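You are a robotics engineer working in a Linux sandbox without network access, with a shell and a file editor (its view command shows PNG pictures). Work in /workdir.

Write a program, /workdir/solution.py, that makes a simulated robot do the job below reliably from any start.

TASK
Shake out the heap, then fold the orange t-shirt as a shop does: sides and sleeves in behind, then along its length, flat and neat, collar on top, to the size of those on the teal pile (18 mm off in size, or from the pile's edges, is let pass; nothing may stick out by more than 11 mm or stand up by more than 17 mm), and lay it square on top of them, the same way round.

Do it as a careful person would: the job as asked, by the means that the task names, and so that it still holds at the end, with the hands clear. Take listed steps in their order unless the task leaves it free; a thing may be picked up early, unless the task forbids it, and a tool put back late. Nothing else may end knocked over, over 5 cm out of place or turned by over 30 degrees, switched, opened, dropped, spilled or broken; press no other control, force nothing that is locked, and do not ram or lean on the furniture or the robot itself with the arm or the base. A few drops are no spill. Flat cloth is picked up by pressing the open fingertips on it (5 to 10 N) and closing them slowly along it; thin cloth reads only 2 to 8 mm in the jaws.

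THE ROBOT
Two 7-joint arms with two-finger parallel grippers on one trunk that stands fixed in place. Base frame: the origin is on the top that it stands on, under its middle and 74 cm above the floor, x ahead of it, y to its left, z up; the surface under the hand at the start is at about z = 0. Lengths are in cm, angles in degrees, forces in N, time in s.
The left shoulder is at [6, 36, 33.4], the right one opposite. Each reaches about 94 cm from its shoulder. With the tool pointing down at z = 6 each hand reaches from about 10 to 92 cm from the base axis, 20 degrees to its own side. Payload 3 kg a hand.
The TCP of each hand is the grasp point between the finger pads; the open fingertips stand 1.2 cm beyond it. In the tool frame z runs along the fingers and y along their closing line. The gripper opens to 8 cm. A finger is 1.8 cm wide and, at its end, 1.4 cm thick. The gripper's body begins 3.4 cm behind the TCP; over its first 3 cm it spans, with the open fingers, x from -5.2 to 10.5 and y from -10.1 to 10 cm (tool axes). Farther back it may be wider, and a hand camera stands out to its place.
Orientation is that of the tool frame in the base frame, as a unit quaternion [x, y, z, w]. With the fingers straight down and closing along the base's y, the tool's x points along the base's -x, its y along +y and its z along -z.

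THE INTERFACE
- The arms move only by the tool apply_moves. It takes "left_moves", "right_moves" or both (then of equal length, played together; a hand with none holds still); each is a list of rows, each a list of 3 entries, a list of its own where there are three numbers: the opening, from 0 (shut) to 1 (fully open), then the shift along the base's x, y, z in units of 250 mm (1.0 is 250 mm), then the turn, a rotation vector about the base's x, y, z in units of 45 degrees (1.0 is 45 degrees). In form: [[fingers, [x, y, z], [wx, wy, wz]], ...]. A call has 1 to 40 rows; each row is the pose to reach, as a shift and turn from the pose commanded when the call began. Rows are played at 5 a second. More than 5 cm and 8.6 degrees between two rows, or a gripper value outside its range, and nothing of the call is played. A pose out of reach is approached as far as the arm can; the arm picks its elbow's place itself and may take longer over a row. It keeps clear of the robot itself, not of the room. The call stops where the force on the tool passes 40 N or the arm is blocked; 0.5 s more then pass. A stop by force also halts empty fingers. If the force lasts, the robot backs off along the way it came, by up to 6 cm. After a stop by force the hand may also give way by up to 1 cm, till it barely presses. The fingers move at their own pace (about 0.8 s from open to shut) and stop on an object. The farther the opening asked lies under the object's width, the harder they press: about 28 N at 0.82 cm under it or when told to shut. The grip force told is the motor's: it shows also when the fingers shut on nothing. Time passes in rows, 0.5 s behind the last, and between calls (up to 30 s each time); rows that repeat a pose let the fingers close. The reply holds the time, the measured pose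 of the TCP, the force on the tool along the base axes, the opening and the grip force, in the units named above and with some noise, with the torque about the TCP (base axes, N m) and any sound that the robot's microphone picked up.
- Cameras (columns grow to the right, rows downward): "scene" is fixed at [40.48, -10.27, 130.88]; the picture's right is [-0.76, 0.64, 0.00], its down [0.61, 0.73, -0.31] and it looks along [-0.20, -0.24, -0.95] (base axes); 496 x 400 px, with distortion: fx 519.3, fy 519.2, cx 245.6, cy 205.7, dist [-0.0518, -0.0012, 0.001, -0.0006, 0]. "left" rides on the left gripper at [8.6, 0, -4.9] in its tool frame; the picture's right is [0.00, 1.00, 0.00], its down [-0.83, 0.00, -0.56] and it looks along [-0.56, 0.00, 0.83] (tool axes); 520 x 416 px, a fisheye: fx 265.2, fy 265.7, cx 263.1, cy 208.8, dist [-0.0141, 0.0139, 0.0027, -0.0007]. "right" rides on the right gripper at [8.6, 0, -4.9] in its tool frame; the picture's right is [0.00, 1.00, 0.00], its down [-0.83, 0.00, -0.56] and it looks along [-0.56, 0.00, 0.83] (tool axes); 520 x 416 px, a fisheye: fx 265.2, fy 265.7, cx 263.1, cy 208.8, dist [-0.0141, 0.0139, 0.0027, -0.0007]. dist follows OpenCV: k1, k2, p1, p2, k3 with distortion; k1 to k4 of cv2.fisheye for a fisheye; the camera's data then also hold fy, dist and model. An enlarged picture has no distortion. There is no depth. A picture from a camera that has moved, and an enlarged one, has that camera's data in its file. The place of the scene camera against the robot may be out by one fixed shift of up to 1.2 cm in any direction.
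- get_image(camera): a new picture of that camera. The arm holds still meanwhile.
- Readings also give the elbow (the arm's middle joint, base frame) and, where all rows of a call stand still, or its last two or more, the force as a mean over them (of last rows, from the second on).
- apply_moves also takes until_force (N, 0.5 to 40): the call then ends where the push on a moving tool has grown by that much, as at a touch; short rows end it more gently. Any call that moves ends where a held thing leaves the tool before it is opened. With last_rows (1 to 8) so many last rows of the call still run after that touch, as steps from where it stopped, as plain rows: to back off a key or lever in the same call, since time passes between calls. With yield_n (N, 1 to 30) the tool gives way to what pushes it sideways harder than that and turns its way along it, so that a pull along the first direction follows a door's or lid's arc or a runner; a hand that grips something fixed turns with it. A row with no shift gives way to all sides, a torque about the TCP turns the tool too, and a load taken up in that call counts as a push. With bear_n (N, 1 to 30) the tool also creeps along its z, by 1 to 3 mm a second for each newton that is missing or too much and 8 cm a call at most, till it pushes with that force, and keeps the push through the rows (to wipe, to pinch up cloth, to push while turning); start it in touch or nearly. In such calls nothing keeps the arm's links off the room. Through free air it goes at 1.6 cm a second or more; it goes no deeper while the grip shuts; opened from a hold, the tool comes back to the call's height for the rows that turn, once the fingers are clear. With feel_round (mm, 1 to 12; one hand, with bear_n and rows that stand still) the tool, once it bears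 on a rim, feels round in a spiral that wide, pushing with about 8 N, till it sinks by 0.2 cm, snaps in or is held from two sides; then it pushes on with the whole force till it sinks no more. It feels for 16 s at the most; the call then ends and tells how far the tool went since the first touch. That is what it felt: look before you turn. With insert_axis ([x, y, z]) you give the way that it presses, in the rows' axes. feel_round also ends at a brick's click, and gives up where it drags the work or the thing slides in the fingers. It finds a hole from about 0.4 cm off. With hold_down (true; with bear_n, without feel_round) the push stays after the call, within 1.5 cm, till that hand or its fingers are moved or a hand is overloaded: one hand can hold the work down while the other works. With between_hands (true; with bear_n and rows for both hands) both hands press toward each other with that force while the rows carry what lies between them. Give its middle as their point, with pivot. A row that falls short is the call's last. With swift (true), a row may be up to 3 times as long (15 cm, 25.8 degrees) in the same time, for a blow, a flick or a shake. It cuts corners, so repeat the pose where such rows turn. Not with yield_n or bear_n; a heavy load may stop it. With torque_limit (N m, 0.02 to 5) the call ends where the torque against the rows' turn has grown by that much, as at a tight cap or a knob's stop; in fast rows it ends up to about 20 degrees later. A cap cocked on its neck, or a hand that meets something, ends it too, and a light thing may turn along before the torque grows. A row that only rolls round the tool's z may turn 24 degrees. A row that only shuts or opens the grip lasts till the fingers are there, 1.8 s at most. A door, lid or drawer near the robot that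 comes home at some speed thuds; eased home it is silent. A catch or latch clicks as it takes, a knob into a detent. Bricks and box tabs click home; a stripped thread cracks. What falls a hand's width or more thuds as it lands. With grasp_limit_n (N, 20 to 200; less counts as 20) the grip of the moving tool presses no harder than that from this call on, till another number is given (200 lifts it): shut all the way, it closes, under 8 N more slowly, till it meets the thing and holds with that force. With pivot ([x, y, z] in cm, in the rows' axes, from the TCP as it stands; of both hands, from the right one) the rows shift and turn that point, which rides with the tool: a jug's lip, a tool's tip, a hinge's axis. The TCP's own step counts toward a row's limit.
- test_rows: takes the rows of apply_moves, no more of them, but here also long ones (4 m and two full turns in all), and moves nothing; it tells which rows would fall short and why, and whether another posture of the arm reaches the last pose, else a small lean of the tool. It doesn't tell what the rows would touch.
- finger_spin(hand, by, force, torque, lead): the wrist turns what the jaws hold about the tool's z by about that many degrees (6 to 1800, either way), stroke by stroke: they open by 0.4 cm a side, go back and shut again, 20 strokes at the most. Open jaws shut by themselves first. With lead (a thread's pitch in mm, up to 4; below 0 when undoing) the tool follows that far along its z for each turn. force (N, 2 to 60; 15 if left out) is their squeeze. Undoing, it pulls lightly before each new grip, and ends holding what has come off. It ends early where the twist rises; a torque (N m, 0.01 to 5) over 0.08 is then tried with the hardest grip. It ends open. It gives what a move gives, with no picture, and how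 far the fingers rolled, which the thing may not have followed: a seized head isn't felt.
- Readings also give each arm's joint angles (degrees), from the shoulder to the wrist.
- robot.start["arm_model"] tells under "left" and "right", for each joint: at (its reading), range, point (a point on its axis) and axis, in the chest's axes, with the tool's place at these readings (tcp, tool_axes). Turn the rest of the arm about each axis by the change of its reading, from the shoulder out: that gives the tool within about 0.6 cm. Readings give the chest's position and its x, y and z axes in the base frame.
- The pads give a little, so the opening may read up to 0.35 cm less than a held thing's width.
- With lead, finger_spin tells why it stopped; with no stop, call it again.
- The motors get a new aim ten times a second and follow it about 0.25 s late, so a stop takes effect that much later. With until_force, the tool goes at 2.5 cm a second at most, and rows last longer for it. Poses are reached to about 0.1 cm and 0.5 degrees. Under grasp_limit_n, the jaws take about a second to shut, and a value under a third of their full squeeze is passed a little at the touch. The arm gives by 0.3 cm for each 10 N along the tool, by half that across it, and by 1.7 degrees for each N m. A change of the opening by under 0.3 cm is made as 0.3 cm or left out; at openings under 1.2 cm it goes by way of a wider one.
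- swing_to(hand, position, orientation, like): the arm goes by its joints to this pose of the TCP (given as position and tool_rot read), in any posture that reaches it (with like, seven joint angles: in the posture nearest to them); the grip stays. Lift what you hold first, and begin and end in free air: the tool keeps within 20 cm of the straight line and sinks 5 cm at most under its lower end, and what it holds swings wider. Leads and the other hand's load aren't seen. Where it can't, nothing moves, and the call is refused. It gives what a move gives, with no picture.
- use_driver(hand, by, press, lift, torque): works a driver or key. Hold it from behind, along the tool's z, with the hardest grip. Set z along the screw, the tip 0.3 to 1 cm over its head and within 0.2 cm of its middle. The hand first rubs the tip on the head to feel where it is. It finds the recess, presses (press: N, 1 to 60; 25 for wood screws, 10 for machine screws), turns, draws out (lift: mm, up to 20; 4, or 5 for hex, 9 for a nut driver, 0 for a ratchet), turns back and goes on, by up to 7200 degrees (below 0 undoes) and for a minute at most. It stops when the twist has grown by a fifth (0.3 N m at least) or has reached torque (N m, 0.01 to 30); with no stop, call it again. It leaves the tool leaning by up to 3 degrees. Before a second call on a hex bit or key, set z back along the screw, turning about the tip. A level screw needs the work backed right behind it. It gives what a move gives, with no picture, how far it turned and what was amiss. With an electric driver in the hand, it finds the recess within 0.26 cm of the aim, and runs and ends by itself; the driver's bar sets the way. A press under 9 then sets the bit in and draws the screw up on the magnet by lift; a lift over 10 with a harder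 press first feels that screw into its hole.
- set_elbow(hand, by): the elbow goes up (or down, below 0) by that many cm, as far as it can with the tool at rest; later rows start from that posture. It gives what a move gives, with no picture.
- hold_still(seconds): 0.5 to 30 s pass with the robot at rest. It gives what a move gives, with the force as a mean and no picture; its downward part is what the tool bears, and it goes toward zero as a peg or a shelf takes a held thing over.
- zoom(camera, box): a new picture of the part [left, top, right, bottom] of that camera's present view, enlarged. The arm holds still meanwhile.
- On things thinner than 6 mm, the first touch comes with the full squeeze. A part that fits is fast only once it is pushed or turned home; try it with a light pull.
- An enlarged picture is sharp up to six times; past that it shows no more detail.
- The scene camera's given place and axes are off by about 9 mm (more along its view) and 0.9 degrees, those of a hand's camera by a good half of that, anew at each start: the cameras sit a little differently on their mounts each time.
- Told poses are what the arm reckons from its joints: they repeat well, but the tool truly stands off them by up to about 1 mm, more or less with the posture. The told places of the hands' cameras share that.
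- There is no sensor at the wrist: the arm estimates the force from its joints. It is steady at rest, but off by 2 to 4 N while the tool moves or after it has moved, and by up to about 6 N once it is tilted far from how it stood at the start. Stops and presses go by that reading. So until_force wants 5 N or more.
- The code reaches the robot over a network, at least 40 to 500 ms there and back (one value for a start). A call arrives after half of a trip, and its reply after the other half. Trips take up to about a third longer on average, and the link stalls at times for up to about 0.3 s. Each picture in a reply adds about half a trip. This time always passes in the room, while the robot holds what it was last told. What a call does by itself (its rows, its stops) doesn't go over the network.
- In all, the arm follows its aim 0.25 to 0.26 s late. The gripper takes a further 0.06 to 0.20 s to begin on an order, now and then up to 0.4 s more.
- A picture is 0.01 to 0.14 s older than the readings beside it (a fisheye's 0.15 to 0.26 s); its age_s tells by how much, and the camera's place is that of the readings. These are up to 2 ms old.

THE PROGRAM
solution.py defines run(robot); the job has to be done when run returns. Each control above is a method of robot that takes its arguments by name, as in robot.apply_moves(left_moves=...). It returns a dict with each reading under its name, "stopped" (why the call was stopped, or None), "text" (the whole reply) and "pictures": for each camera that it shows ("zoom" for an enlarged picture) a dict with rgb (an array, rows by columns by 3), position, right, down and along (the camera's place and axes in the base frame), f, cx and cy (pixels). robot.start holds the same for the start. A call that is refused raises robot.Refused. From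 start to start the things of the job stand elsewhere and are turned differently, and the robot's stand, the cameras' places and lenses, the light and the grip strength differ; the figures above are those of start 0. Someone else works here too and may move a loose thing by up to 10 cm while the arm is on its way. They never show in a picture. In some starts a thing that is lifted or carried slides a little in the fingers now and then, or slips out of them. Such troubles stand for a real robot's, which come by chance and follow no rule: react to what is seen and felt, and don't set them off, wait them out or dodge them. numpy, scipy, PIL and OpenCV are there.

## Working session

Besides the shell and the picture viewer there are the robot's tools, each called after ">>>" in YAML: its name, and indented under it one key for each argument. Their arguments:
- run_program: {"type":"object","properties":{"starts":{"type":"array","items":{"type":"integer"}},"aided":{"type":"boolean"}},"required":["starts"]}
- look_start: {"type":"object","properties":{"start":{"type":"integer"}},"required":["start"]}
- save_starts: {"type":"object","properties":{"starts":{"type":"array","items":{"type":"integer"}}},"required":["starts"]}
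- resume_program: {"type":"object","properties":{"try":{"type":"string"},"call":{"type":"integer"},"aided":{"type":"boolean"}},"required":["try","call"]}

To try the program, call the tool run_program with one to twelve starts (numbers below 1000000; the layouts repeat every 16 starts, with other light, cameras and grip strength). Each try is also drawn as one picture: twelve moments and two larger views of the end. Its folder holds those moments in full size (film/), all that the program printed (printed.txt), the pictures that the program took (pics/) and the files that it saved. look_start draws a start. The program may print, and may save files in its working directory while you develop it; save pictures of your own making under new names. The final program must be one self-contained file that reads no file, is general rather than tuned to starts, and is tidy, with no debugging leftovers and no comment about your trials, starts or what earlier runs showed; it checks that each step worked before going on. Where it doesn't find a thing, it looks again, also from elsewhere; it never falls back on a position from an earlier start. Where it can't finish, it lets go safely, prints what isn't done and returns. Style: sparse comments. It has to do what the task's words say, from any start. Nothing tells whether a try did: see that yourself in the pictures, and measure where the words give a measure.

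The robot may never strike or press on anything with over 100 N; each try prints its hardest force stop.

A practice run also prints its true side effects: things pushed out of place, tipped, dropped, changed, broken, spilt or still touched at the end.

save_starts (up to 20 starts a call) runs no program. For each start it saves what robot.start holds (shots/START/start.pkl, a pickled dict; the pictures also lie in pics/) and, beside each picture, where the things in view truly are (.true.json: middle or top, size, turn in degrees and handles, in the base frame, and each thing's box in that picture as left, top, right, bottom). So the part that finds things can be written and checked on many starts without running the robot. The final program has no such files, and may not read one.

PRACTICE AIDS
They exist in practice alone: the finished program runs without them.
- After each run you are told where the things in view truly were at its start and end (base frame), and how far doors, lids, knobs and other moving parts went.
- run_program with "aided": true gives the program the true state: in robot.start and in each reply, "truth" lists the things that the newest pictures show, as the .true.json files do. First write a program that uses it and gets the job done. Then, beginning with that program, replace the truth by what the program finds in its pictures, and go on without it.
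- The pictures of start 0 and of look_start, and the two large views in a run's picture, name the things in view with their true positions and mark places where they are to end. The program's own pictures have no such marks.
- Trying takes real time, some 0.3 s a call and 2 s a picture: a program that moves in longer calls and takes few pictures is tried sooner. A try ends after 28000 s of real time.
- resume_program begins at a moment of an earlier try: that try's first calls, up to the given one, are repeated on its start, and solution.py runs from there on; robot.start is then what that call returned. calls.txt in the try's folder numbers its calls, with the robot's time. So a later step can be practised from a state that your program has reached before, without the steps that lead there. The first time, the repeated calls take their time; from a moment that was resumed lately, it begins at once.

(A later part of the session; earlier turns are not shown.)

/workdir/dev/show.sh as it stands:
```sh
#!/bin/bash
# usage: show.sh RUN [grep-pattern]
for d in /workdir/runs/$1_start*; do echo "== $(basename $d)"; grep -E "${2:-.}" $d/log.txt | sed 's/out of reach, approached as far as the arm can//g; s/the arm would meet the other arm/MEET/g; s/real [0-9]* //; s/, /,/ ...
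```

>>> run_program:
  starts: [55,56,58,59,60,61,62,63,64,65,66,73]
  aided: true

```text
start 55: the program ran to its end; ended at 459 s after 199 calls; force stops 0; side effects: none; picture: runs/051_start55/film.png
truly, at the start (base frame, cm): orange t-shirt middle [26.2, -45.4, 3.6], its own corners (two of the hem, then the upper outer ends) [[26.6, -38.1, 0.3], [28.3, -46.6, 2.0], [16.1, -47.0, 0.1], [33.9, -40.0, 0.1]], the middle of its top edge [21.4, -54.7, 0.3], 17% lying open; folded teal t-shirt middle [33.7, -8.3, 3.1], turned 92.0 degrees; folded teal t-shirt middle [32.8, -8.8, 1.0], turned 90.0 degrees
truly, at the end (base frame, cm): orange t-shirt middle [31.8, 28.7, 0.5], its own corners (two of the hem, then the upper outer ends) [[54.6, 11.4, -1.8], [54.4, 45.1, -2.9], [22.6, 53.6, 1.4], [20.3, 20.1, 0.2]], the middle of its top edge [23.2, 25.8, 0.7], 73% lying open
Taking the shirt up anew: a place was out of reach
Taking the shirt up anew: a place was out of reach
Taking the shirt up anew: a place was out of reach
Taking the shirt up anew: a place was out of reach
Taking the shirt up anew: a place was out of reach
Taking the shirt up anew: a place was out of reach
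Taking the shirt up anew: a place was out of reach
Taking the shirt up anew: a place was out of reach
Starting over: the shirt would not lie flat
Taking the shirt up anew: a place was out of reach
Taking the shirt up anew: a place was out of reach
Taking the shirt up anew: a place was out of reach
Taking the shirt up anew: a place was out of reach
Taking the shirt up anew: a place was out of reach
Taking the shirt up anew: a place was out of reach
Taking the shirt up anew: a place was out of reach
Taking the shirt up anew: a place was out of reach
Taking the shirt up anew: a place was out of reach
Taking the shirt up anew: a place was out of reach
Not done: the shirt would not lie flat

start 56: the program ran to its end; ended at 903 s after 368 calls; force stops 0; side effects: none; picture: runs/051_start56/film.png
truly, at the start (base frame, cm): orange t-shirt middle [26.2, -45.4, 3.6], its own corners (two of the hem, then the upper outer ends) [[26.6, -38.1, 0.3], [28.3, -46.6, 2.0], [16.1, -47.0, 0.1], [33.9, -40.0, 0.1]], the middle of its top edge [21.4, -54.7, 0.3], 17% lying open; folded teal t-shirt middle [29.1, -6.9, 3.1], turned 117.0 degrees; folded teal t-shirt middle [28.4, -7.7, 1.0], turned 114.0 degrees
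truly, at the end (base frame, cm): orange t-shirt middle [31.1, -6.4, 5.2], its own corners (two of the hem, then the upper outer ends) [[22.0, -17.9, 5.0], [16.5, -5.7, 5.0], [33.2, -7.4, 4.7], [33.8, -1.7, 5.8]], the middle of its top edge [20.8, -11.3, 4.7], 29% lying open; folded teal t-shirt middle [29.1, -6.8, 3.1], turned 117.0 degrees; folded teal t-shirt middle [28.4, -7.6, 1.0], turned 115.0 degrees
Starting over: stopped in row 3 (left hand): the arm was blocked (arm near the other arm); the commanded pose is now the measured one
The shirt lies folded on the pile.

start 58: the program ran to its end; ended at 931 s after 420 calls; force stops 0; side effects: none; picture: runs/051_start58/film.png
truly, at the start (base frame, cm): orange t-shirt middle [26.2, -45.4, 3.6], its own corners (two of the hem, then the upper outer ends) [[26.6, -38.1, 0.3], [28.3, -46.6, 2.0], [16.1, -47.0, 0.1], [33.9, -40.0, 0.1]], the middle of its top edge [21.4, -54.7, 0.3], 17% lying open; folded teal t-shirt middle [29.6, -9.3, 3.1], turned 78.0 degrees; folded teal t-shirt middle [28.7, -9.0, 1.0], turned 75.0 degrees
truly, at the end (base frame, cm): orange t-shirt middle [30.4, -9.8, 5.2], its own corners (two of the hem, then the upper outer ends) [[17.4, -12.4, 4.9], [19.4, -0.6, 4.8], [34.3, -5.4, 5.0], [30.1, -8.3, 4.7]], the middle of its top edge [19.2, -5.6, 4.9], 28% lying open; folded teal t-shirt middle [29.6, -9.2, 3.1], turned 78.0 degrees; folded teal t-shirt middle [28.7, -8.9, 1.0], turned 75.0 degrees
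Starting over: a part sticks out
Taking the shirt up anew: stopped in row 27 (right hand): the held thing left the tool; the commanded pose is now the measured one
The shirt lies folded on the pile.

start 59: the program ran to its end; ended at 296 s after 142 calls; force stops 0; side effects: none; picture: runs/051_start59/film.png
truly, at the start (base frame, cm): orange t-shirt middle [26.2, -45.4, 3.6], its own corners (two of the hem, then the upper outer ends) [[26.6, -38.1, 0.3], [28.3, -46.6, 2.0], [16.1, -47.0, 0.1], [33.9, -40.0, 0.1]], the middle of its top edge [21.4, -54.7, 0.3], 17% lying open; folded teal t-shirt middle [30.3, -5.4, 3.1], turned 116.0 degrees
truly, at the end (base frame, cm): orange t-shirt middle [31.1, -3.8, 5.3], its own corners (two of the hem, then the upper outer ends) [[21.9, -12.7, 4.6], [17.9, -5.5, 5.3], [33.4, -4.8, 4.7], [29.6, 0.3, 6.3]], the middle of its top edge [20.5, -9.0, 4.9], 27% lying open; folded teal t-shirt middle [30.3, -5.3, 3.1], turned 116.0 degrees; folded teal t-shirt middle [29.6, -6.2, 1.0], turned 113.0 degrees
The shirt lies folded on the pile.

start 60: the program ran to its end; ended at 1108 s after 422 calls; force stops 0; side effects: none; picture: runs/051_start60/film.png
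truly, at the start (base frame, cm): orange t-shirt middle [26.2, -45.4, 3.6], its own corners (two of the hem, then the upper outer ends) [[26.6, -38.1, 0.3], [28.3, -46.6, 2.0], [16.1, -47.0, 0.1], [33.9, -40.0, 0.1]], the middle of its top edge [21.4, -54.7, 0.3], 17% lying open
truly, at the end (base frame, cm): orange t-shirt middle [31.9, -15.4, 5.6], its own corners (two of the hem, then the upper outer ends) [[19.5, -17.4, 4.7], [20.9, -6.0, 4.9], [34.4, -13.5, 4.7], [29.7, -18.0, 5.7]], the middle of its top edge [20.6, -12.1, 4.9], 26% lying open; folded teal t-shirt middle [31.0, -14.9, 3.1], turned 82.0 degrees; folded teal t-shirt middle [30.0, -14.5, 1.0], turned 79.0 degrees
Starting over: a place was out of reach
Not done: a place was out of reach

start 61: the program ran to its end; ended at 520 s after 210 calls; force stops 0; side effects: none; picture: runs/051_start61/film.png
truly, at the start (base frame, cm): orange t-shirt middle [26.2, -45.4, 3.6], its own corners (two of the hem, then the upper outer ends) [[26.6, -38.1, 0.3], [28.3, -46.6, 2.0], [16.1, -47.0, 0.1], [33.9, -40.0, 0.1]], the middle of its top edge [21.4, -54.7, 0.3], 17% lying open; folded teal t-shirt middle [32.9, -14.5, 3.1], turned 70.0 degrees; folded teal t-shirt middle [31.9, -14.7, 1.0], turned 67.0 degrees
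truly, at the end (base frame, cm): orange t-shirt middle [33.8, -15.8, 5.6], its own corners (two of the hem, then the upper outer ends) [[21.1, -13.2, 5.5], [25.0, -3.8, 4.5], [38.5, -19.1, 4.6], [34.7, -13.1, 4.9]], the middle of its top edge [23.7, -10.6, 5.3], 27% lying open; folded teal t-shirt middle [32.9, -14.5, 3.1], turned 70.0 degrees; folded teal t-shirt middle [31.9, -14.7, 1.0], turned 67.0 degrees
Taking the shirt up anew: the cloth slipped from the fingers
Not done: a place was out of reach

start 62: the program ran to its end; ended at 375 s after 175 calls; force stops 0; side effects: none; picture: runs/051_start62/film.png
truly, at the start (base frame, cm): orange t-shirt middle [26.2, -45.4, 3.6], its own corners (two of the hem, then the upper outer ends) [[26.6, -38.1, 0.3], [28.3, -46.6, 2.0], [16.1, -47.0, 0.1], [33.9, -40.0, 0.1]], the middle of its top edge [21.4, -54.7, 0.3], 17% lying open; folded teal t-shirt middle [35.0, -14.7, 3.1], turned 91.0 degrees; folded teal t-shirt middle [34.2, -15.1, 1.0], turned 88.0 degrees
truly, at the end (base frame, cm): orange t-shirt middle [36.1, -14.1, 5.2], its own corners (two of the hem, then the upper outer ends) [[24.2, -17.2, 4.8], [23.7, -9.9, 5.3], [37.8, -5.5, 5.4], [35.0, -11.4, 6.1]], the middle of its top edge [24.3, -12.9, 5.0], 27% lying open; folded teal t-shirt middle [35.0, -14.7, 3.1], turned 91.0 degrees; folded teal t-shirt middle [34.2, -15.1, 1.0], turned 88.0 degrees
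The shirt lies folded on the pile.

start 63: the program ran to its end; ended at 338 s after 145 calls; force stops 1, the hardest at 40 N; side effects: none; picture: runs/051_start63/film.png
truly, at the start (base frame, cm): orange t-shirt middle [26.2, -45.4, 3.6], its own corners (two of the hem, then the upper outer ends) [[26.6, -38.1, 0.3], [28.3, -46.6, 2.0], [16.1, -47.0, 0.1], [33.9, -40.0, 0.1]], the middle of its top edge [21.4, -54.7, 0.3], 17% lying open; folded teal t-shirt middle [32.2, -14.9, 3.1], turned 121.0 degrees; folded teal t-shirt middle [31.6, -15.8, 1.0], turned 118.0 degrees
truly, at the end (base frame, cm): orange t-shirt middle [33.4, -13.7, 5.3], its own corners (two of the hem, then the upper outer ends) [[25.2, -22.5, 4.8], [20.6, -16.3, 5.1], [31.4, -6.1, 5.1], [35.6, -17.4, 6.0]], the middle of its top edge [22.4, -18.5, 5.0], 26% lying open; folded teal t-shirt middle [32.2, -14.9, 3.1], turned 121.0 degrees; folded teal t-shirt middle [31.6, -15.7, 1.0], turned 118.0 degrees
The shirt lies folded on the pile.

start 64: the program ran to its end; ended at 1045 s after 429 calls; force stops 2, the hardest at 42 N; side effects: none; picture: runs/051_start64/film.png
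truly, at the start (base frame, cm): orange t-shirt middle [26.2, -45.4, 3.6], its own corners (two of the hem, then the upper outer ends) [[26.6, -38.1, 0.3], [28.3, -46.6, 2.0], [16.1, -47.0, 0.1], [33.9, -40.0, 0.1]], the middle of its top edge [21.4, -54.7, 0.3], 17% lying open; folded teal t-shirt middle [32.2, -9.6, 3.1], turned 72.0 degrees; folded teal t-shirt middle [31.2, -9.7, 1.0], turned 69.0 degrees
truly, at the end (base frame, cm): orange t-shirt middle [36.2, -8.9, 5.6], its own corners (two of the hem, then the upper outer ends) [[39.2, 0.2, 3.5], [27.8, -0.9, 4.6], [35.2, -7.8, 5.7], [35.8, -17.8, 4.2]], the middle of its top edge [24.5, -4.3, 4.6], 27% lying open; folded teal t-shirt middle [32.2, -9.6, 3.1], turned 72.0 degrees; folded teal t-shirt middle [31.2, -9.7, 1.0], turned 69.0 degrees
Starting over: the sides did not fold in evenly
Taking the shirt up anew: stopped in row 17 (right hand): the force on the tool passed its limit at 40 N (the readings are from after the stop) (hand on the other arm); the commanded pose is now the measured one
Taking the shirt up anew: stopped in row 9 (right hand): the held thing left the tool; the commanded pose is now the measured one
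The shirt lies folded on the pile.

start 65: the program ran to its end; ended at 300 s after 144 calls; force stops 0; side effects: none; picture: runs/051_start65/film.png
truly, at the start (base frame, cm): orange t-shirt middle [26.2, -45.4, 3.6], its own corners (two of the hem, then the upper outer ends) [[26.6, -38.1, 0.3], [28.3, -46.6, 2.0], [16.1, -47.0, 0.1], [33.9, -40.0, 0.1]], the middle of its top edge [21.4, -54.7, 0.3], 17% lying open; folded teal t-shirt middle [32.4, -6.4, 3.1], turned 115.0 degrees; folded teal t-shirt middle [31.6, -7.3, 1.0], turned 112.0 degrees
truly, at the end (base frame, cm): orange t-shirt middle [33.6, -5.5, 5.2], its own corners (two of the hem, then the upper outer ends) [[25.4, -12.1, 4.6], [20.0, -4.8, 5.1], [36.8, -0.3, 5.0], [29.1, -2.0, 5.8]], the middle of its top edge [22.1, -9.8, 4.7], 28% lying open; folded teal t-shirt middle [32.4, -6.4, 3.1], turned 115.0 degrees; folded teal t-shirt middle [31.6, -7.3, 1.0], turned 112.0 degrees
The shirt lies folded on the pile.

start 66: the program ran to its end; ended at 419 s after 182 calls; force stops 0; side effects: none; picture: runs/051_start66/film.png
truly, at the start (base frame, cm): orange t-shirt middle [26.2, -45.4, 3.6], its own corners (two of the hem, then the upper outer ends) [[26.6, -38.1, 0.3], [28.3, -46.6, 2.0], [16.1, -47.0, 0.1], [33.9, -40.0, 0.1]], the middle of its top edge [21.4, -54.7, 0.3], 17% lying open; folded teal t-shirt middle [28.8, -6.2, 3.1], turned 95.0 degrees; folded teal t-shirt middle [27.6, -7.0, 1.0], turned 93.0 degrees
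truly, at the end (base frame, cm): orange t-shirt middle [30.3, -6.0, 5.2], its own corners (two of the hem, then the upper outer ends) [[19.1, -11.0, 4.8], [17.5, -2.3, 5.2], [33.6, -7.7, 4.7], [28.0, -3.5, 5.3]], the middle of its top edge [18.5, -6.0, 4.9], 28% lying open; folded teal t-shirt middle [28.8, -6.2, 3.1], turned 95.0 degrees; folded teal t-shirt middle [27.6, -7.0, 1.0], turned 93.0 degrees
The shirt lies folded on the pile.

start 73: the program ran to its end; ended at 582 s after 241 calls; force stops 0; side effects: none; picture: runs/051_start73/film.png
truly, at the start (base frame, cm): orange t-shirt middle [26.2, -45.4, 3.6], its own corners (two of the hem, then the upper outer ends) [[26.6, -38.1, 0.3], [28.3, -46.6, 2.0], [16.1, -47.0, 0.1], [33.9, -40.0, 0.1]], the middle of its top edge [21.4, -54.7, 0.3], 17% lying open; folded teal t-shirt middle [27.8, -6.1, 3.1], turned 111.0 degrees; folded teal t-shirt middle [27.0, -7.2, 1.0], turned 108.0 degrees
truly, at the end (base frame, cm): orange t-shirt middle [48.1, 38.8, 2.9], its own corners (two of the hem, then the upper outer ends) [[50.8, 41.4, 0.1], [46.6, 48.5, 0.6], [44.0, 40.4, 3.3], [47.3, 34.3, 0.1]], the middle of its top edge [40.8, 35.8, 1.2], 15% lying open
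Taking the shirt up anew: a place was out of reach
Not done: a place was out of reach
```

```bash
cd /workdir/dev; ./show.sh 051 "^(MOVE|setback|SHORT|    text|REDO|RESULT|END|half folded|strip|bundle|Traceback)" 230 | awk '{ if ($0 ~ /^== /) n=0; n++; if (n<46) print }' | cut -c1-230 | head -230
```

```text
== 051_start55
MOVE spread 8.2
MOVE lay_across 76.9
MOVE spread 123.1
SHORT sim 129.9 L [42.0,52.0,45.0] 7.98 [1.7,-1.1,0.9] R [17.8,26.7,10.9] 3.97 [-1.7,1.2,0.4] 
    text right hand : row 4 (row 4: the arm would meet the robot's body; short by 2.5 cm and 0.0 degrees)
setback a place was out of reach
MOVE spread 137.9
SHORT sim 147.4 L [42.0,52.0,44.9] 7.98 [0.1,-1.4,1.7] R [19.1,35.1,10.4] 3.97 [-1.3,0.6,0.1] 
    text right hand : row 4 (row 4: the arm would meet the robot's body; short by 2.0 cm and 0.0 degrees)
setback a place was out of reach
MOVE spread 162.4
SHORT sim 168.8 L [42.0,52.0,45.0] 7.98 [0.4,-0.4,0.1] R [17.9,27.1,10.6] 3.97 [-1.7,1.8,-0.3] 
    text right hand : row 4 (row 4: the arm would meet the robot's body; short by 2.2 cm and 0.0 degrees)
setback a place was out of reach
MOVE spread 176.9
SHORT sim 184.3 L [42.0,52.0,45.0] 7.98 [1.1,-0.2,2.2] R [18.8,34.8,10.2] 3.97 [-1.3,1.2,-0.3] 
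    text right hand : row 4 (row 4: the arm would meet the robot's body; short by 1.9 cm and 0.0 degrees)
setback a place was out of reach
MOVE spread 197.6
SHORT sim 203.8 L [42.0,52.0,45.0] 7.98 [1.5,0.5,1.2] R [17.8,26.4,10.9] 3.97 [-1.7,0.2,0.3] 
    text right hand : row 4 (row 4: the arm would meet the robot's body; short by 2.5 cm and 0.0 degrees)
setback a place was out of reach
MOVE spread 211.7
SHORT sim 220.1 L [42.0,52.0,45.0] 7.98 [1.1,-0.8,1.7] R [19.0,35.4,9.8] 3.97 [-1.1,0.7,0.1] 
    text right hand : row 4 (row 4: the arm would meet the robot's body; short by 1.5 cm and 0.0 degrees)
setback a place was out of reach
MOVE spread 234.3
SHORT sim 242.2 L [41.9,52.0,45.0] 7.98 [0.7,-0.8,0.9] R [19.0,35.1,10.4] 3.97 [-2.4,-0.4,0.3] 
    text right hand : row 4 (row 4: the arm would meet the robot's body; short by 2.1 cm and 0.0 degrees)
setback a place was out of reach
MOVE spread 255.6
SHORT sim 262.8 L [42.0,52.0,45.0] 7.98 [0.7,0.1,0.5] R [17.8,26.4,10.8] 3.97 [-1.4,-0.3,-0.4] 
    text right hand : row 4 (row 4: the arm would meet the robot's body; short by 2.4 cm and 0.0 degrees)
setback a place was out of reach
REDO ['the shirt would not lie flat']
MOVE spread 277.2
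SHORT sim 283.6 L [42.0,52.0,45.0] 7.98 [0.6,-1.9,1.3] R [17.8,26.6,10.9] 3.97 [-2.0,0.4,0.8] 
    text right hand : row 4 (row 4: the arm would meet the robot's body; short by 2.5 cm and 0.0 degrees)
setback a place was out of reach
MOVE spread 291.8
SHORT sim 299.8 L [42.0,52.0,45.0] 7.98 [1.5,-0.4,2.1] R [18.8,34.6,10.4] 3.97 [-1.6,-0.1,-0.2] 
    text right hand : row 4 (row 4: the arm would meet the robot's body; short by 2.0 cm and 0.0 degrees)
setback a place was out of reach
MOVE spread 313.3
== 051_start56
MOVE spread 8.6
MOVE lay_open 86.8
MOVE flip 126.5
half folded [25.7,36.8,89.4,1.0,-0.0,-3.3,-9.7] miss 17 fold at [10.3,8.9] gaps [0.1,0.1,0.3]
strip 20.43 19.76 length 49.53 heading 87.32 ends [25.2,12.5] [27.5,62.0] bulge 0.37
SHORT sim 249.6 L [44.4,34.1,11.2] 1.64 [-0.9,-0.9,0.5] R [30.5,31.3,11.4] 1.61 [-0.6,1.3,-1.2] stopped in row 3 (left hand): the arm was blocked (arm near the other 
    text stops so far: 1 | stopped in row 3 (left hand): the arm was blocked (arm near the other arm); the commanded pose is now the measured one
SHORT sim 251.9 L [44.3,34.1,12.2] 4.05 [-1.8,-1.3,2.0] R [30.5,31.2,12.4] 4.0 [0.7,1.6,0.1] stopped in row 2 (left hand): the arm was blocked (arm near the other 
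    text stops so far: 2 | stopped in row 2 (left hand): the arm was blocked (arm near the other arm); the commanded pose is now the measured one
REDO ['stopped in row 3 (left hand): the arm was blocked (arm near the other arm); the commanded pose is now the measured one']
MOVE spread 262.6
MOVE spread 325.7
MOVE spread 398.6
MOVE lay_open 478.9
MOVE spread 534.0
MOVE lay_open 615.9
MOVE flip 659.8
half folded [25.6,36.6,86.6,1.0,0.0,-5.3,-9.4] miss 21 fold at [10.2,8.5] gaps [0.1,0.1,0.1]
strip 20.6 20.6 length 48.74 heading 84.29 ends [24.3,12.7] [29.2,61.2] bulge 0.22
bundle 21.09 21.42 22.88 97.97 [40.7,8.2] usual [0.2,10.7,22.2,10.6] most [0.6,10.9,23.0,10.9]
END usual [12.0,10.3,10.5,11.1] most [12.2,10.7,11.4,12.0] h50 7.19 max 10.32 neck 1.0 t 842.2
END usual [12.4,10.7,10.5,11.2] most [12.5,11.0,11.5,11.8] h50 6.65 max 8.45 neck 1.0 t 872.5
END usual [12.4,10.6,10.5,11.3] most [12.5,11.0,11.5,11.8] h50 6.69 max 8.27 neck 1.0 t 887.5
END usual [12.4,10.6,10.5,11.4] most [12.5,11.0,11.6,11.8] h50 6.66 max 8.17 neck 1.0 t 902.3
RESULT [] 902.3
== 051_start58
MOVE spread 7.8
MOVE lay_open 78.9
MOVE flip 119.5
half folded [25.9,36.7,86.8,1.0,0.0,-5.4,-9.9] miss 14 fold at [10.8,9.0] gaps [0.1,0.1,0.0]
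strip 19.7 19.7 length 49.59 heading 84.29 ends [23.6,12.7] [28.6,62.1] bulge 0.36
SHORT sim 231.0 L [41.9,30.7,8.5] 1.59 [0.9,0.2,2.3] R [28.5,30.4,8.0] 1.55 [0.0,-0.2,0.1] 
    text right hand : row 1 (row 1: MEET; short by 1.4 cm and 3.0 degrees)
bundle 20.36 19.52 23.36 94.11 [37.2,5.2] usual [0.1,9.9,22.9,9.9] most [0.2,10.4,23.5,10.4]
END usual [12.0,9.3,11.1,10.3] most [12.2,9.6,11.9,11.6] h50 7.27 max 8.53 neck 1.0 t 286.4
END usual [12.1,9.8,11.2,10.4] most [12.7,10.2,11.8,11.5] h50 6.49 max 7.26 neck 1.0 t 314.8
REDO ['a part sticks out']
MOVE spread 325.8
SHORT sim 384.2 L [21.9,63.8,2.8] 0.44 [1.6,-0.7,1.5] R [16.4,11.0,3.0] 0.07 [-0.8,1.0,2.6] stopped in row 27 (right hand): the held thing left the tool; the comm
    text stopped in row 27 (right hand): the held thing left the tool; the commanded pose is now the measured one
setback stopped in row 27 (right hand): the held thing left the tool; the commanded pose is now the measured one
MOVE lay_across 393.1
MOVE spread 443.2
MOVE spread 503.4
MOVE lay_across 569.1
MOVE spread 627.8
MOVE lay_open 697.8
MOVE flip 741.1
half folded [26.9,36.8,86.9,1.0,-0.0,-6.0,-10.4] miss 19 fold at [11.2,9.5] gaps [0.3,0.1,0.1]
strip 21.01 20.13 length 49.4 heading 84.33 ends [24.6,12.9] [29.5,62.1] bulge 0.4
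bundle 21.1 20.75 23.86 94.47 [37.6,4.0] usual [0.1,10.5,23.1,10.5] most [0.2,10.6,24.0,10.8]
END usual [11.7,10.2,11.6,11.2] most [11.9,10.4,12.6,11.4] h50 7.18 max 8.4 neck 1.0 t 902.6
END usual [11.9,10.5,11.5,11.2] most [11.9,10.7,12.4,11.4] h50 6.58 max 7.4 neck 0.98 t 931.0
RESULT [] 931.0
== 051_start59
MOVE spread 8.0
MOVE lay_open 69.1
MOVE flip 104.6
half folded [25.3,37.7,83.8,1.0,-0.0,-6.5,-9.6] miss 19 fold at [9.5,9.6] gaps [0.1,0.1,0.1]
strip 20.31 19.45 length 49.39 heading 83.72 ends [23.3,13.6] [28.7,62.6] bulge 0.16
bundle 21.77 19.33 23.58 92.6 [37.6,9.3] usual [0.1,10.3,22.8,10.1] most [0.2,10.8,23.7,11.0]
END usual [12.2,11.3,10.8,9.4] most [12.4,11.4,11.4,10.5] h50 6.84 max 8.24 neck 1.0 t 276.3
END usual [12.3,11.3,10.8,9.5] most [12.4,11.4,11.5,10.3] h50 6.5 max 7.27 neck 1.0 t 296.0
RESULT [] 296.0
== 051_start60
MOVE spread 10.7
MOVE lay_open 90.5
MOVE flip 133.2
half folded [25.6,36.7,89.6,1.0,0.0,-5.2,-9.6] miss 17 fold at [11.6,7.4] gaps [0.3,0.1,0.1]
MOVE lay_open 176.4
MOVE flip 221.7
half folded [26.0,37.0,86.2,1.0,-0.0,-5.5,-10.1] miss 14 fold at [10.5,9.7] gaps [0.1,0.1,0.1]
strip 20.56 19.65 length 49.72 heading 84.89 ends [24.0,13.1] [28.5,62.6] bulge 0.14
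bundle 20.5 19.76 23.62 94.29 [37.9,4.4] usual [0.1,10.1,23.3,10.0] most [0.2,10.5,23.7,10.6]
SHORT sim 394.8 L [34.8,-4.0,19.0] 2.79 [-4.1,0.4,0.1] R [29.7,-23.9,16.0] 2.83 [0.3,1.2,-2.6] 
    text right hand : row 3 (row 3: the arm would meet the robot's body; short by 3.7 cm and 0.0 degrees)
REDO ['a place was out of reach']
MOVE spread 413.0
MOVE lay_across 491.6
MOVE spread 544.9
MOVE lay_across 625.3
MOVE spread 670.9
MOVE lay_across 742.7
MOVE spread 792.5
MOVE lay_open 877.9
MOVE flip 926.4
half folded [25.5,36.9,86.9,1.0,-0.0,-5.7,-9.7] miss 15 fold at [10.7,8.6] gaps [0.1,0.1,0.0]
strip 20.04 19.88 length 49.69 heading 84.4 ends [23.8,12.9] [28.7,62.4] bulge 0.26
bundle 20.56 19.89 23.8 94.37 [38.7,4.8] usual [0.2,10.1,23.1,10.1] most [0.4,10.4,23.9,10.7]
SHORT sim 1100.4 L [34.8,-3.9,18.9] 2.77 [-0.3,-0.5,-0.4] R [29.8,-24.1,16.0] 2.83 [0.3,1.1,-0.1] 
    text right hand : row 3 (row 3: the arm would meet the robot's body; short by 3.7 cm and 0.0 degrees)
RESULT ['a place was out of reach'] 1107.9
== 051_start61
MOVE spread 9.9
SHORT sim 64.5 L [48.9,55.6,44.8] 0.42 [1.6,1.2,0.0] R [49.0,11.0,45.0] 0.06 [-1.6,0.4,0.9] stopped in row 4 (right hand): the held thing left the tool; the comma
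    text stopped in row 4 (right hand): the held thing left the tool; the commanded pose is now the measured one
setback the cloth slipped from the fingers
MOVE spread 85.0
MOVE lay_open 164.2
MOVE spread 210.1
MOVE lay_open 279.0
MOVE flip 321.2
half folded [25.9,37.6,87.6,1.0,0.0,-4.9,-9.7] miss 21 fold at [11.1,8.2] gaps [0.1,0.1,0.6]
strip 20.67 19.99 length 49.47 heading 85.27 ends [24.7,13.4] [28.7,62.7] bulge 0.42
bundle 22.04 20.87 24.3 93.72 [37.7,4.0] usual [0.1,10.8,23.5,10.7] most [0.3,11.0,24.4,11.1]
END usual [11.8,10.2,11.3,11.3] most [12.0,11.0,11.9,12.2] h50 7.13 max 9.3 neck 1.0 t 505.4
SHORT sim 511.4 L [32.7,-14.5,31.3] 2.6 [3.0,1.3,-1.0] R [33.9,-56.0,40.0] 2.83 [-0.6,-0.5,0.0] 
    text left hand : row 7 (row 7: MEET; short by 1.0 cm and 4.0 degrees)
RESULT ['a place was out of reach'] 520.1
== 051_start62
MOVE spread 8.0
MOVE lay_open 69.1
MOVE flip 111.6
half folded [27.1,36.6,88.4,1.0,-0.0,-3.9,-11.2] miss 11 fold at [12.1,10.2] gaps [0.1,0.1,0.1]
MOVE lay_open 154.0
MOVE flip 188.0
half folded [26.0,37.1,86.2,1.0,-0.0,-4.8,-9.8] miss 13 fold at [10.0,9.6] gaps [0.1,0.1,0.1]
strip 19.52 19.34 length 49.61 heading 84.98 ends [24.1,13.1] [28.4,62.5] bulge 0.35
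bundle 20.34 19.63 23.59 98.11 [40.5,5.0] usual [0.1,10.0,23.0,10.0] most [0.4,10.2,23.7,10.2]
END usual [12.0,10.2,11.2,9.8] most [12.2,10.8,12.2,10.4] h50 6.93 max 8.58 neck 1.0 t 348.2
END usual [12.2,10.6,11.2,10.0] most [12.2,11.2,12.2,10.6] h50 6.67 max 7.62 neck 1.0 t 374.6
RESULT [] 374.6
== 051_start63
MOVE spread 10.3
MOVE lay_open 86.5
SHORT sim 94.2 L [19.5,57.3,1.5] 3.69 [-1.0,-0.6,-0.2] R [46.2,24.0,1.6] 0.99 [0.3,-0.2,-0.2] stopped in row 3 (left hand): the force on the tool passed its limit a
    text stops so far: 1,the hardest at 40 N | stopped in row 3 (left hand): the force on the tool passed its limit at 40 N (the readings are from after the stop); the commanded pose is now the measured one
MOVE flip 131.5
half folded [25.6,37.0,85.8,1.0,-0.0,-5.4,-10.0] miss 18 fold at [10.3,9.6] gaps [0.1,0.1,0.1]
strip 20.11 19.03 length 49.55 heading 85.0 ends [23.6,12.9] [27.9,62.3] bulge 0.32
bundle 19.98 19.42 24.13 94.88 [38.4,4.5] usual [0.2,9.8,23.1,9.8] most [0.5,10.1,24.2,10.1]
END usual [12.3,10.3,10.8,9.6] most [12.6,10.6,11.6,10.2] h50 7.17 max 8.36 neck 1.0 t 309.2
END usual [12.5,10.6,10.7,9.8] most [12.6,10.9,11.4,10.1] h50 6.62 max 7.38 neck 0.96 t 337.1
RESULT [] 337.1
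== 051_start64
MOVE spread 9.7
MOVE lay_open 80.1
MOVE lay_open 131.7
MOVE lay_open 171.5
MOVE flip 217.1
half folded [24.4,39.4,85.1,1.0,-0.0,-3.5,-8.9] miss 39 fold at [8.1,9.9] gaps [0.6,0.0,0.4]
strip 22.19 17.56 length 48.82 heading 85.91 ends [24.2,15.3] [27.7,64.0] bulge 0.55
REDO ['the sides did not fold in evenly']
MOVE spread 303.5
MOVE spread 375.2
MOVE spread 448.2
SHORT sim 467.4 L [42.4,51.8,46.3] 8.0 [1.5,0.3,-0.4] R [35.7,42.8,34.6] 0.37 [-2.2,0.7,-0.4] stopped in row 17 (right hand): the force on the tool passed its limit
    text stops so far: 1,the hardest at 40 N | stopped in row 17 (right hand): the force on the tool passed its limit at 40 N (the readings are from after the stop) (hand on the other arm); the commanded pose is now the measured o
setback stopped in row 17 (right hand): the force on the tool passed its limit at 40 N (the readings are from after the stop) (hand on the other arm); the commanded pose is now the measured one
SHORT sim 471.8 L [42.3,51.8,46.7] 8.0 [1.7,0.9,-1.4] R [34.8,43.0,35.6] 0.37 [0.4,-1.2,3.1] stopped in row 3 (right hand): the force on the tool passed its limit 
    text right hand : row 3 (row 3: MEET; short by 1.0 cm and 4.0 degrees) | stops so far: 2,the hardest at 42 N | stopped in row 3 (right hand): the force on the tool passed its limit at 42 N (the readings are from after the stop
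MOVE spread 480.4
SHORT sim 522.9 L [40.0,43.0,38.0] 0.34 [0.2,-0.6,-2.0] R [40.0,10.8,37.6] 0.0 [-2.6,-0.3,1.0] stopped in row 9 (right hand): the held thing left the tool; the comma
    text stops so far: 2,the hardest at 42 N | stopped in row 9 (right hand): the held thing left the tool; the commanded pose is now the measured one
setback stopped in row 9 (right hand): the held thing left the tool; the commanded pose is now the measured one
MOVE spread 542.7
MOVE spread 610.7
MOVE lay_open 683.9
MOVE lay_open 737.3
MOVE flip 777.8
half folded [27.2,38.8,83.1,1.0,0.0,-5.0,-10.5] miss 36 fold at [9.9,11.1] gaps [0.7,0.1,0.5]
strip 21.35 19.64 length 48.42 heading 85.44 ends [25.4,14.8] [29.2,63.1] bulge 0.67
bundle 20.69 21.04 22.98 100.36 [38.2,4.6] usual [0.1,10.4,22.2,10.5] most [0.9,11.0,23.1,11.1]
END usual [12.8,11.1,9.4,9.8] most [13.0,12.0,10.5,10.5] h50 8.19 max 9.63 neck 1.0 t 955.1
END usual [12.9,11.2,9.0,10.1] most [13.0,11.5,10.1,10.7] h50 7.23 max 8.23 neck 1.0 t 986.6
END usual [13.0,11.5,9.2,10.0] most [13.1,11.6,10.3,10.6] h50 7.2 max 8.21 neck 1.0 t 1015.6
END usual [13.1,11.5,9.2,10.1] most [13.2,11.7,10.5,10.6] h50 7.01 max 8.05 neck 1.0 t 1043.7
RESULT [] 1043.7
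== 051_start65
MOVE spread 8.2
MOVE lay_open 70.8
MOVE flip 109.9
half folded [26.1,37.2,85.5,1.0,-0.0,-5.8,-9.6] miss 18 fold at [10.0,9.1] gaps [0.1,0.1,0.1]
strip 20.35 20.23 length 49.61 heading 83.93 ends [24.5,13.2] [29.8,62.5] bulge 0.65
bundle 21.66 20.08 24.21 94.29 [37.6,7.8] usual [0.1,10.3,22.9,10.3] most [0.2,10.8,24.3,10.9]
END usual [12.3,10.8,11.0,10.1] most [12.5,11.3,11.9,11.6] h50 6.84 max 8.16 neck 1.0 t 275.1
END usual [12.5,11.1,11.1,10.2] most [12.6,11.2,11.9,11.2] h50 6.43 max 7.3 neck 1.0 t 299.3
RESULT [] 299.3
== 051_start66
MOVE spread 9.4
MOVE lay_open 84.4
MOVE flip 129.1
half folded [27.5,37.6,88.1,1.0,-0.0,-6.2,-10.5] miss 17 fold at [12.1,8.8] gaps [0.3,0.3,1.0]
MOVE lay_open 175.9
```

```bash
cd /workdir; ls dev; wc -l dev/*.py solution.py; cat dev/build.sh; cat dev/main.py
```

```text
base.py
build.sh
chk.py
common.py
dbg.py
dry.py
dry2.py
dry_head.py
end.py
exp1.py
exp2.py
fake.py
fast.py
fin.py
grips.py
job.py
job_016.py
job_017.py
job_028.py
job_036.py
job_043.py
job_045.py
job_048.py
job_051.py
job_old.py
kin.py
looks.py
main.py
mk.py
mkdry.sh
mont.py
necks.py
raw.py
relief.py
res.py
res45.py
shape.py
shape_043.py
sheet.py
show.sh
smoke.py
stage.py
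strip.py
t1.py
t2.py
t3.py
t4.py
t5.py
t6.py
tails.py
tmp.py
var.sh
viz.py
   217 dev/base.py
    25 dev/chk.py
    23 dev/common.py
    23 dev/dbg.py
    59 dev/dry.py
    17 dev/dry2.py
    44 dev/dry_head.py
    54 dev/end.py
    66 dev/exp1.py
    17 dev/exp2.py
    27 dev/fake.py
    27 dev/fast.py
    23 dev/fin.py
    26 dev/grips.py
   797 dev/job.py
   449 dev/job_016.py
   510 dev/job_017.py
   563 dev/job_028.py
   685 dev/job_036.py
   696 dev/job_043.py
   779 dev/job_045.py
   787 dev/job_048.py
   797 dev/job_051.py
   299 dev/job_old.py
    53 dev/kin.py
    15 dev/looks.py
    15 dev/main.py
    50 dev/mk.py
    14 dev/mont.py
    14 dev/necks.py
    10 dev/raw.py
    31 dev/relief.py
    42 dev/res.py
    31 dev/res45.py
   194 dev/shape.py
   162 dev/shape_043.py
    14 dev/sheet.py
    16 dev/smoke.py
    22 dev/stage.py
    22 dev/strip.py
    15 dev/t1.py
    10 dev/t2.py
     8 dev/t3.py
    15 dev/t4.py
    19 dev/t5.py
    31 dev/t6.py
    22 dev/tails.py
    61 dev/tmp.py
    33 dev/viz.py
  1246 solution.py
  9175 total
#!/bin/bash
cd /workdir/dev; cat base.py shape.py dbg.py job.py ${1:-main.py} > ../solution.py; python -m pyflakes ../solution.py 2>/dev/null; python -m py_compile ../solution.py


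def run(robot):
    job = Job(robot)
    try:
        undone = job.work()
    except (Setback, robot.Refused) as why:
        job.put_down()
        undone = [str(why)]
    except Exception:  #D
        import traceback  #D
        log(traceback.format_exc())  #D
        undone = ["CRASH"]  #D
    log("RESULT", undone, job.arms.last["time_s"])
    print("Not done: " + "; ".join(undone) if undone else "The shirt lies folded on the pile.")
```

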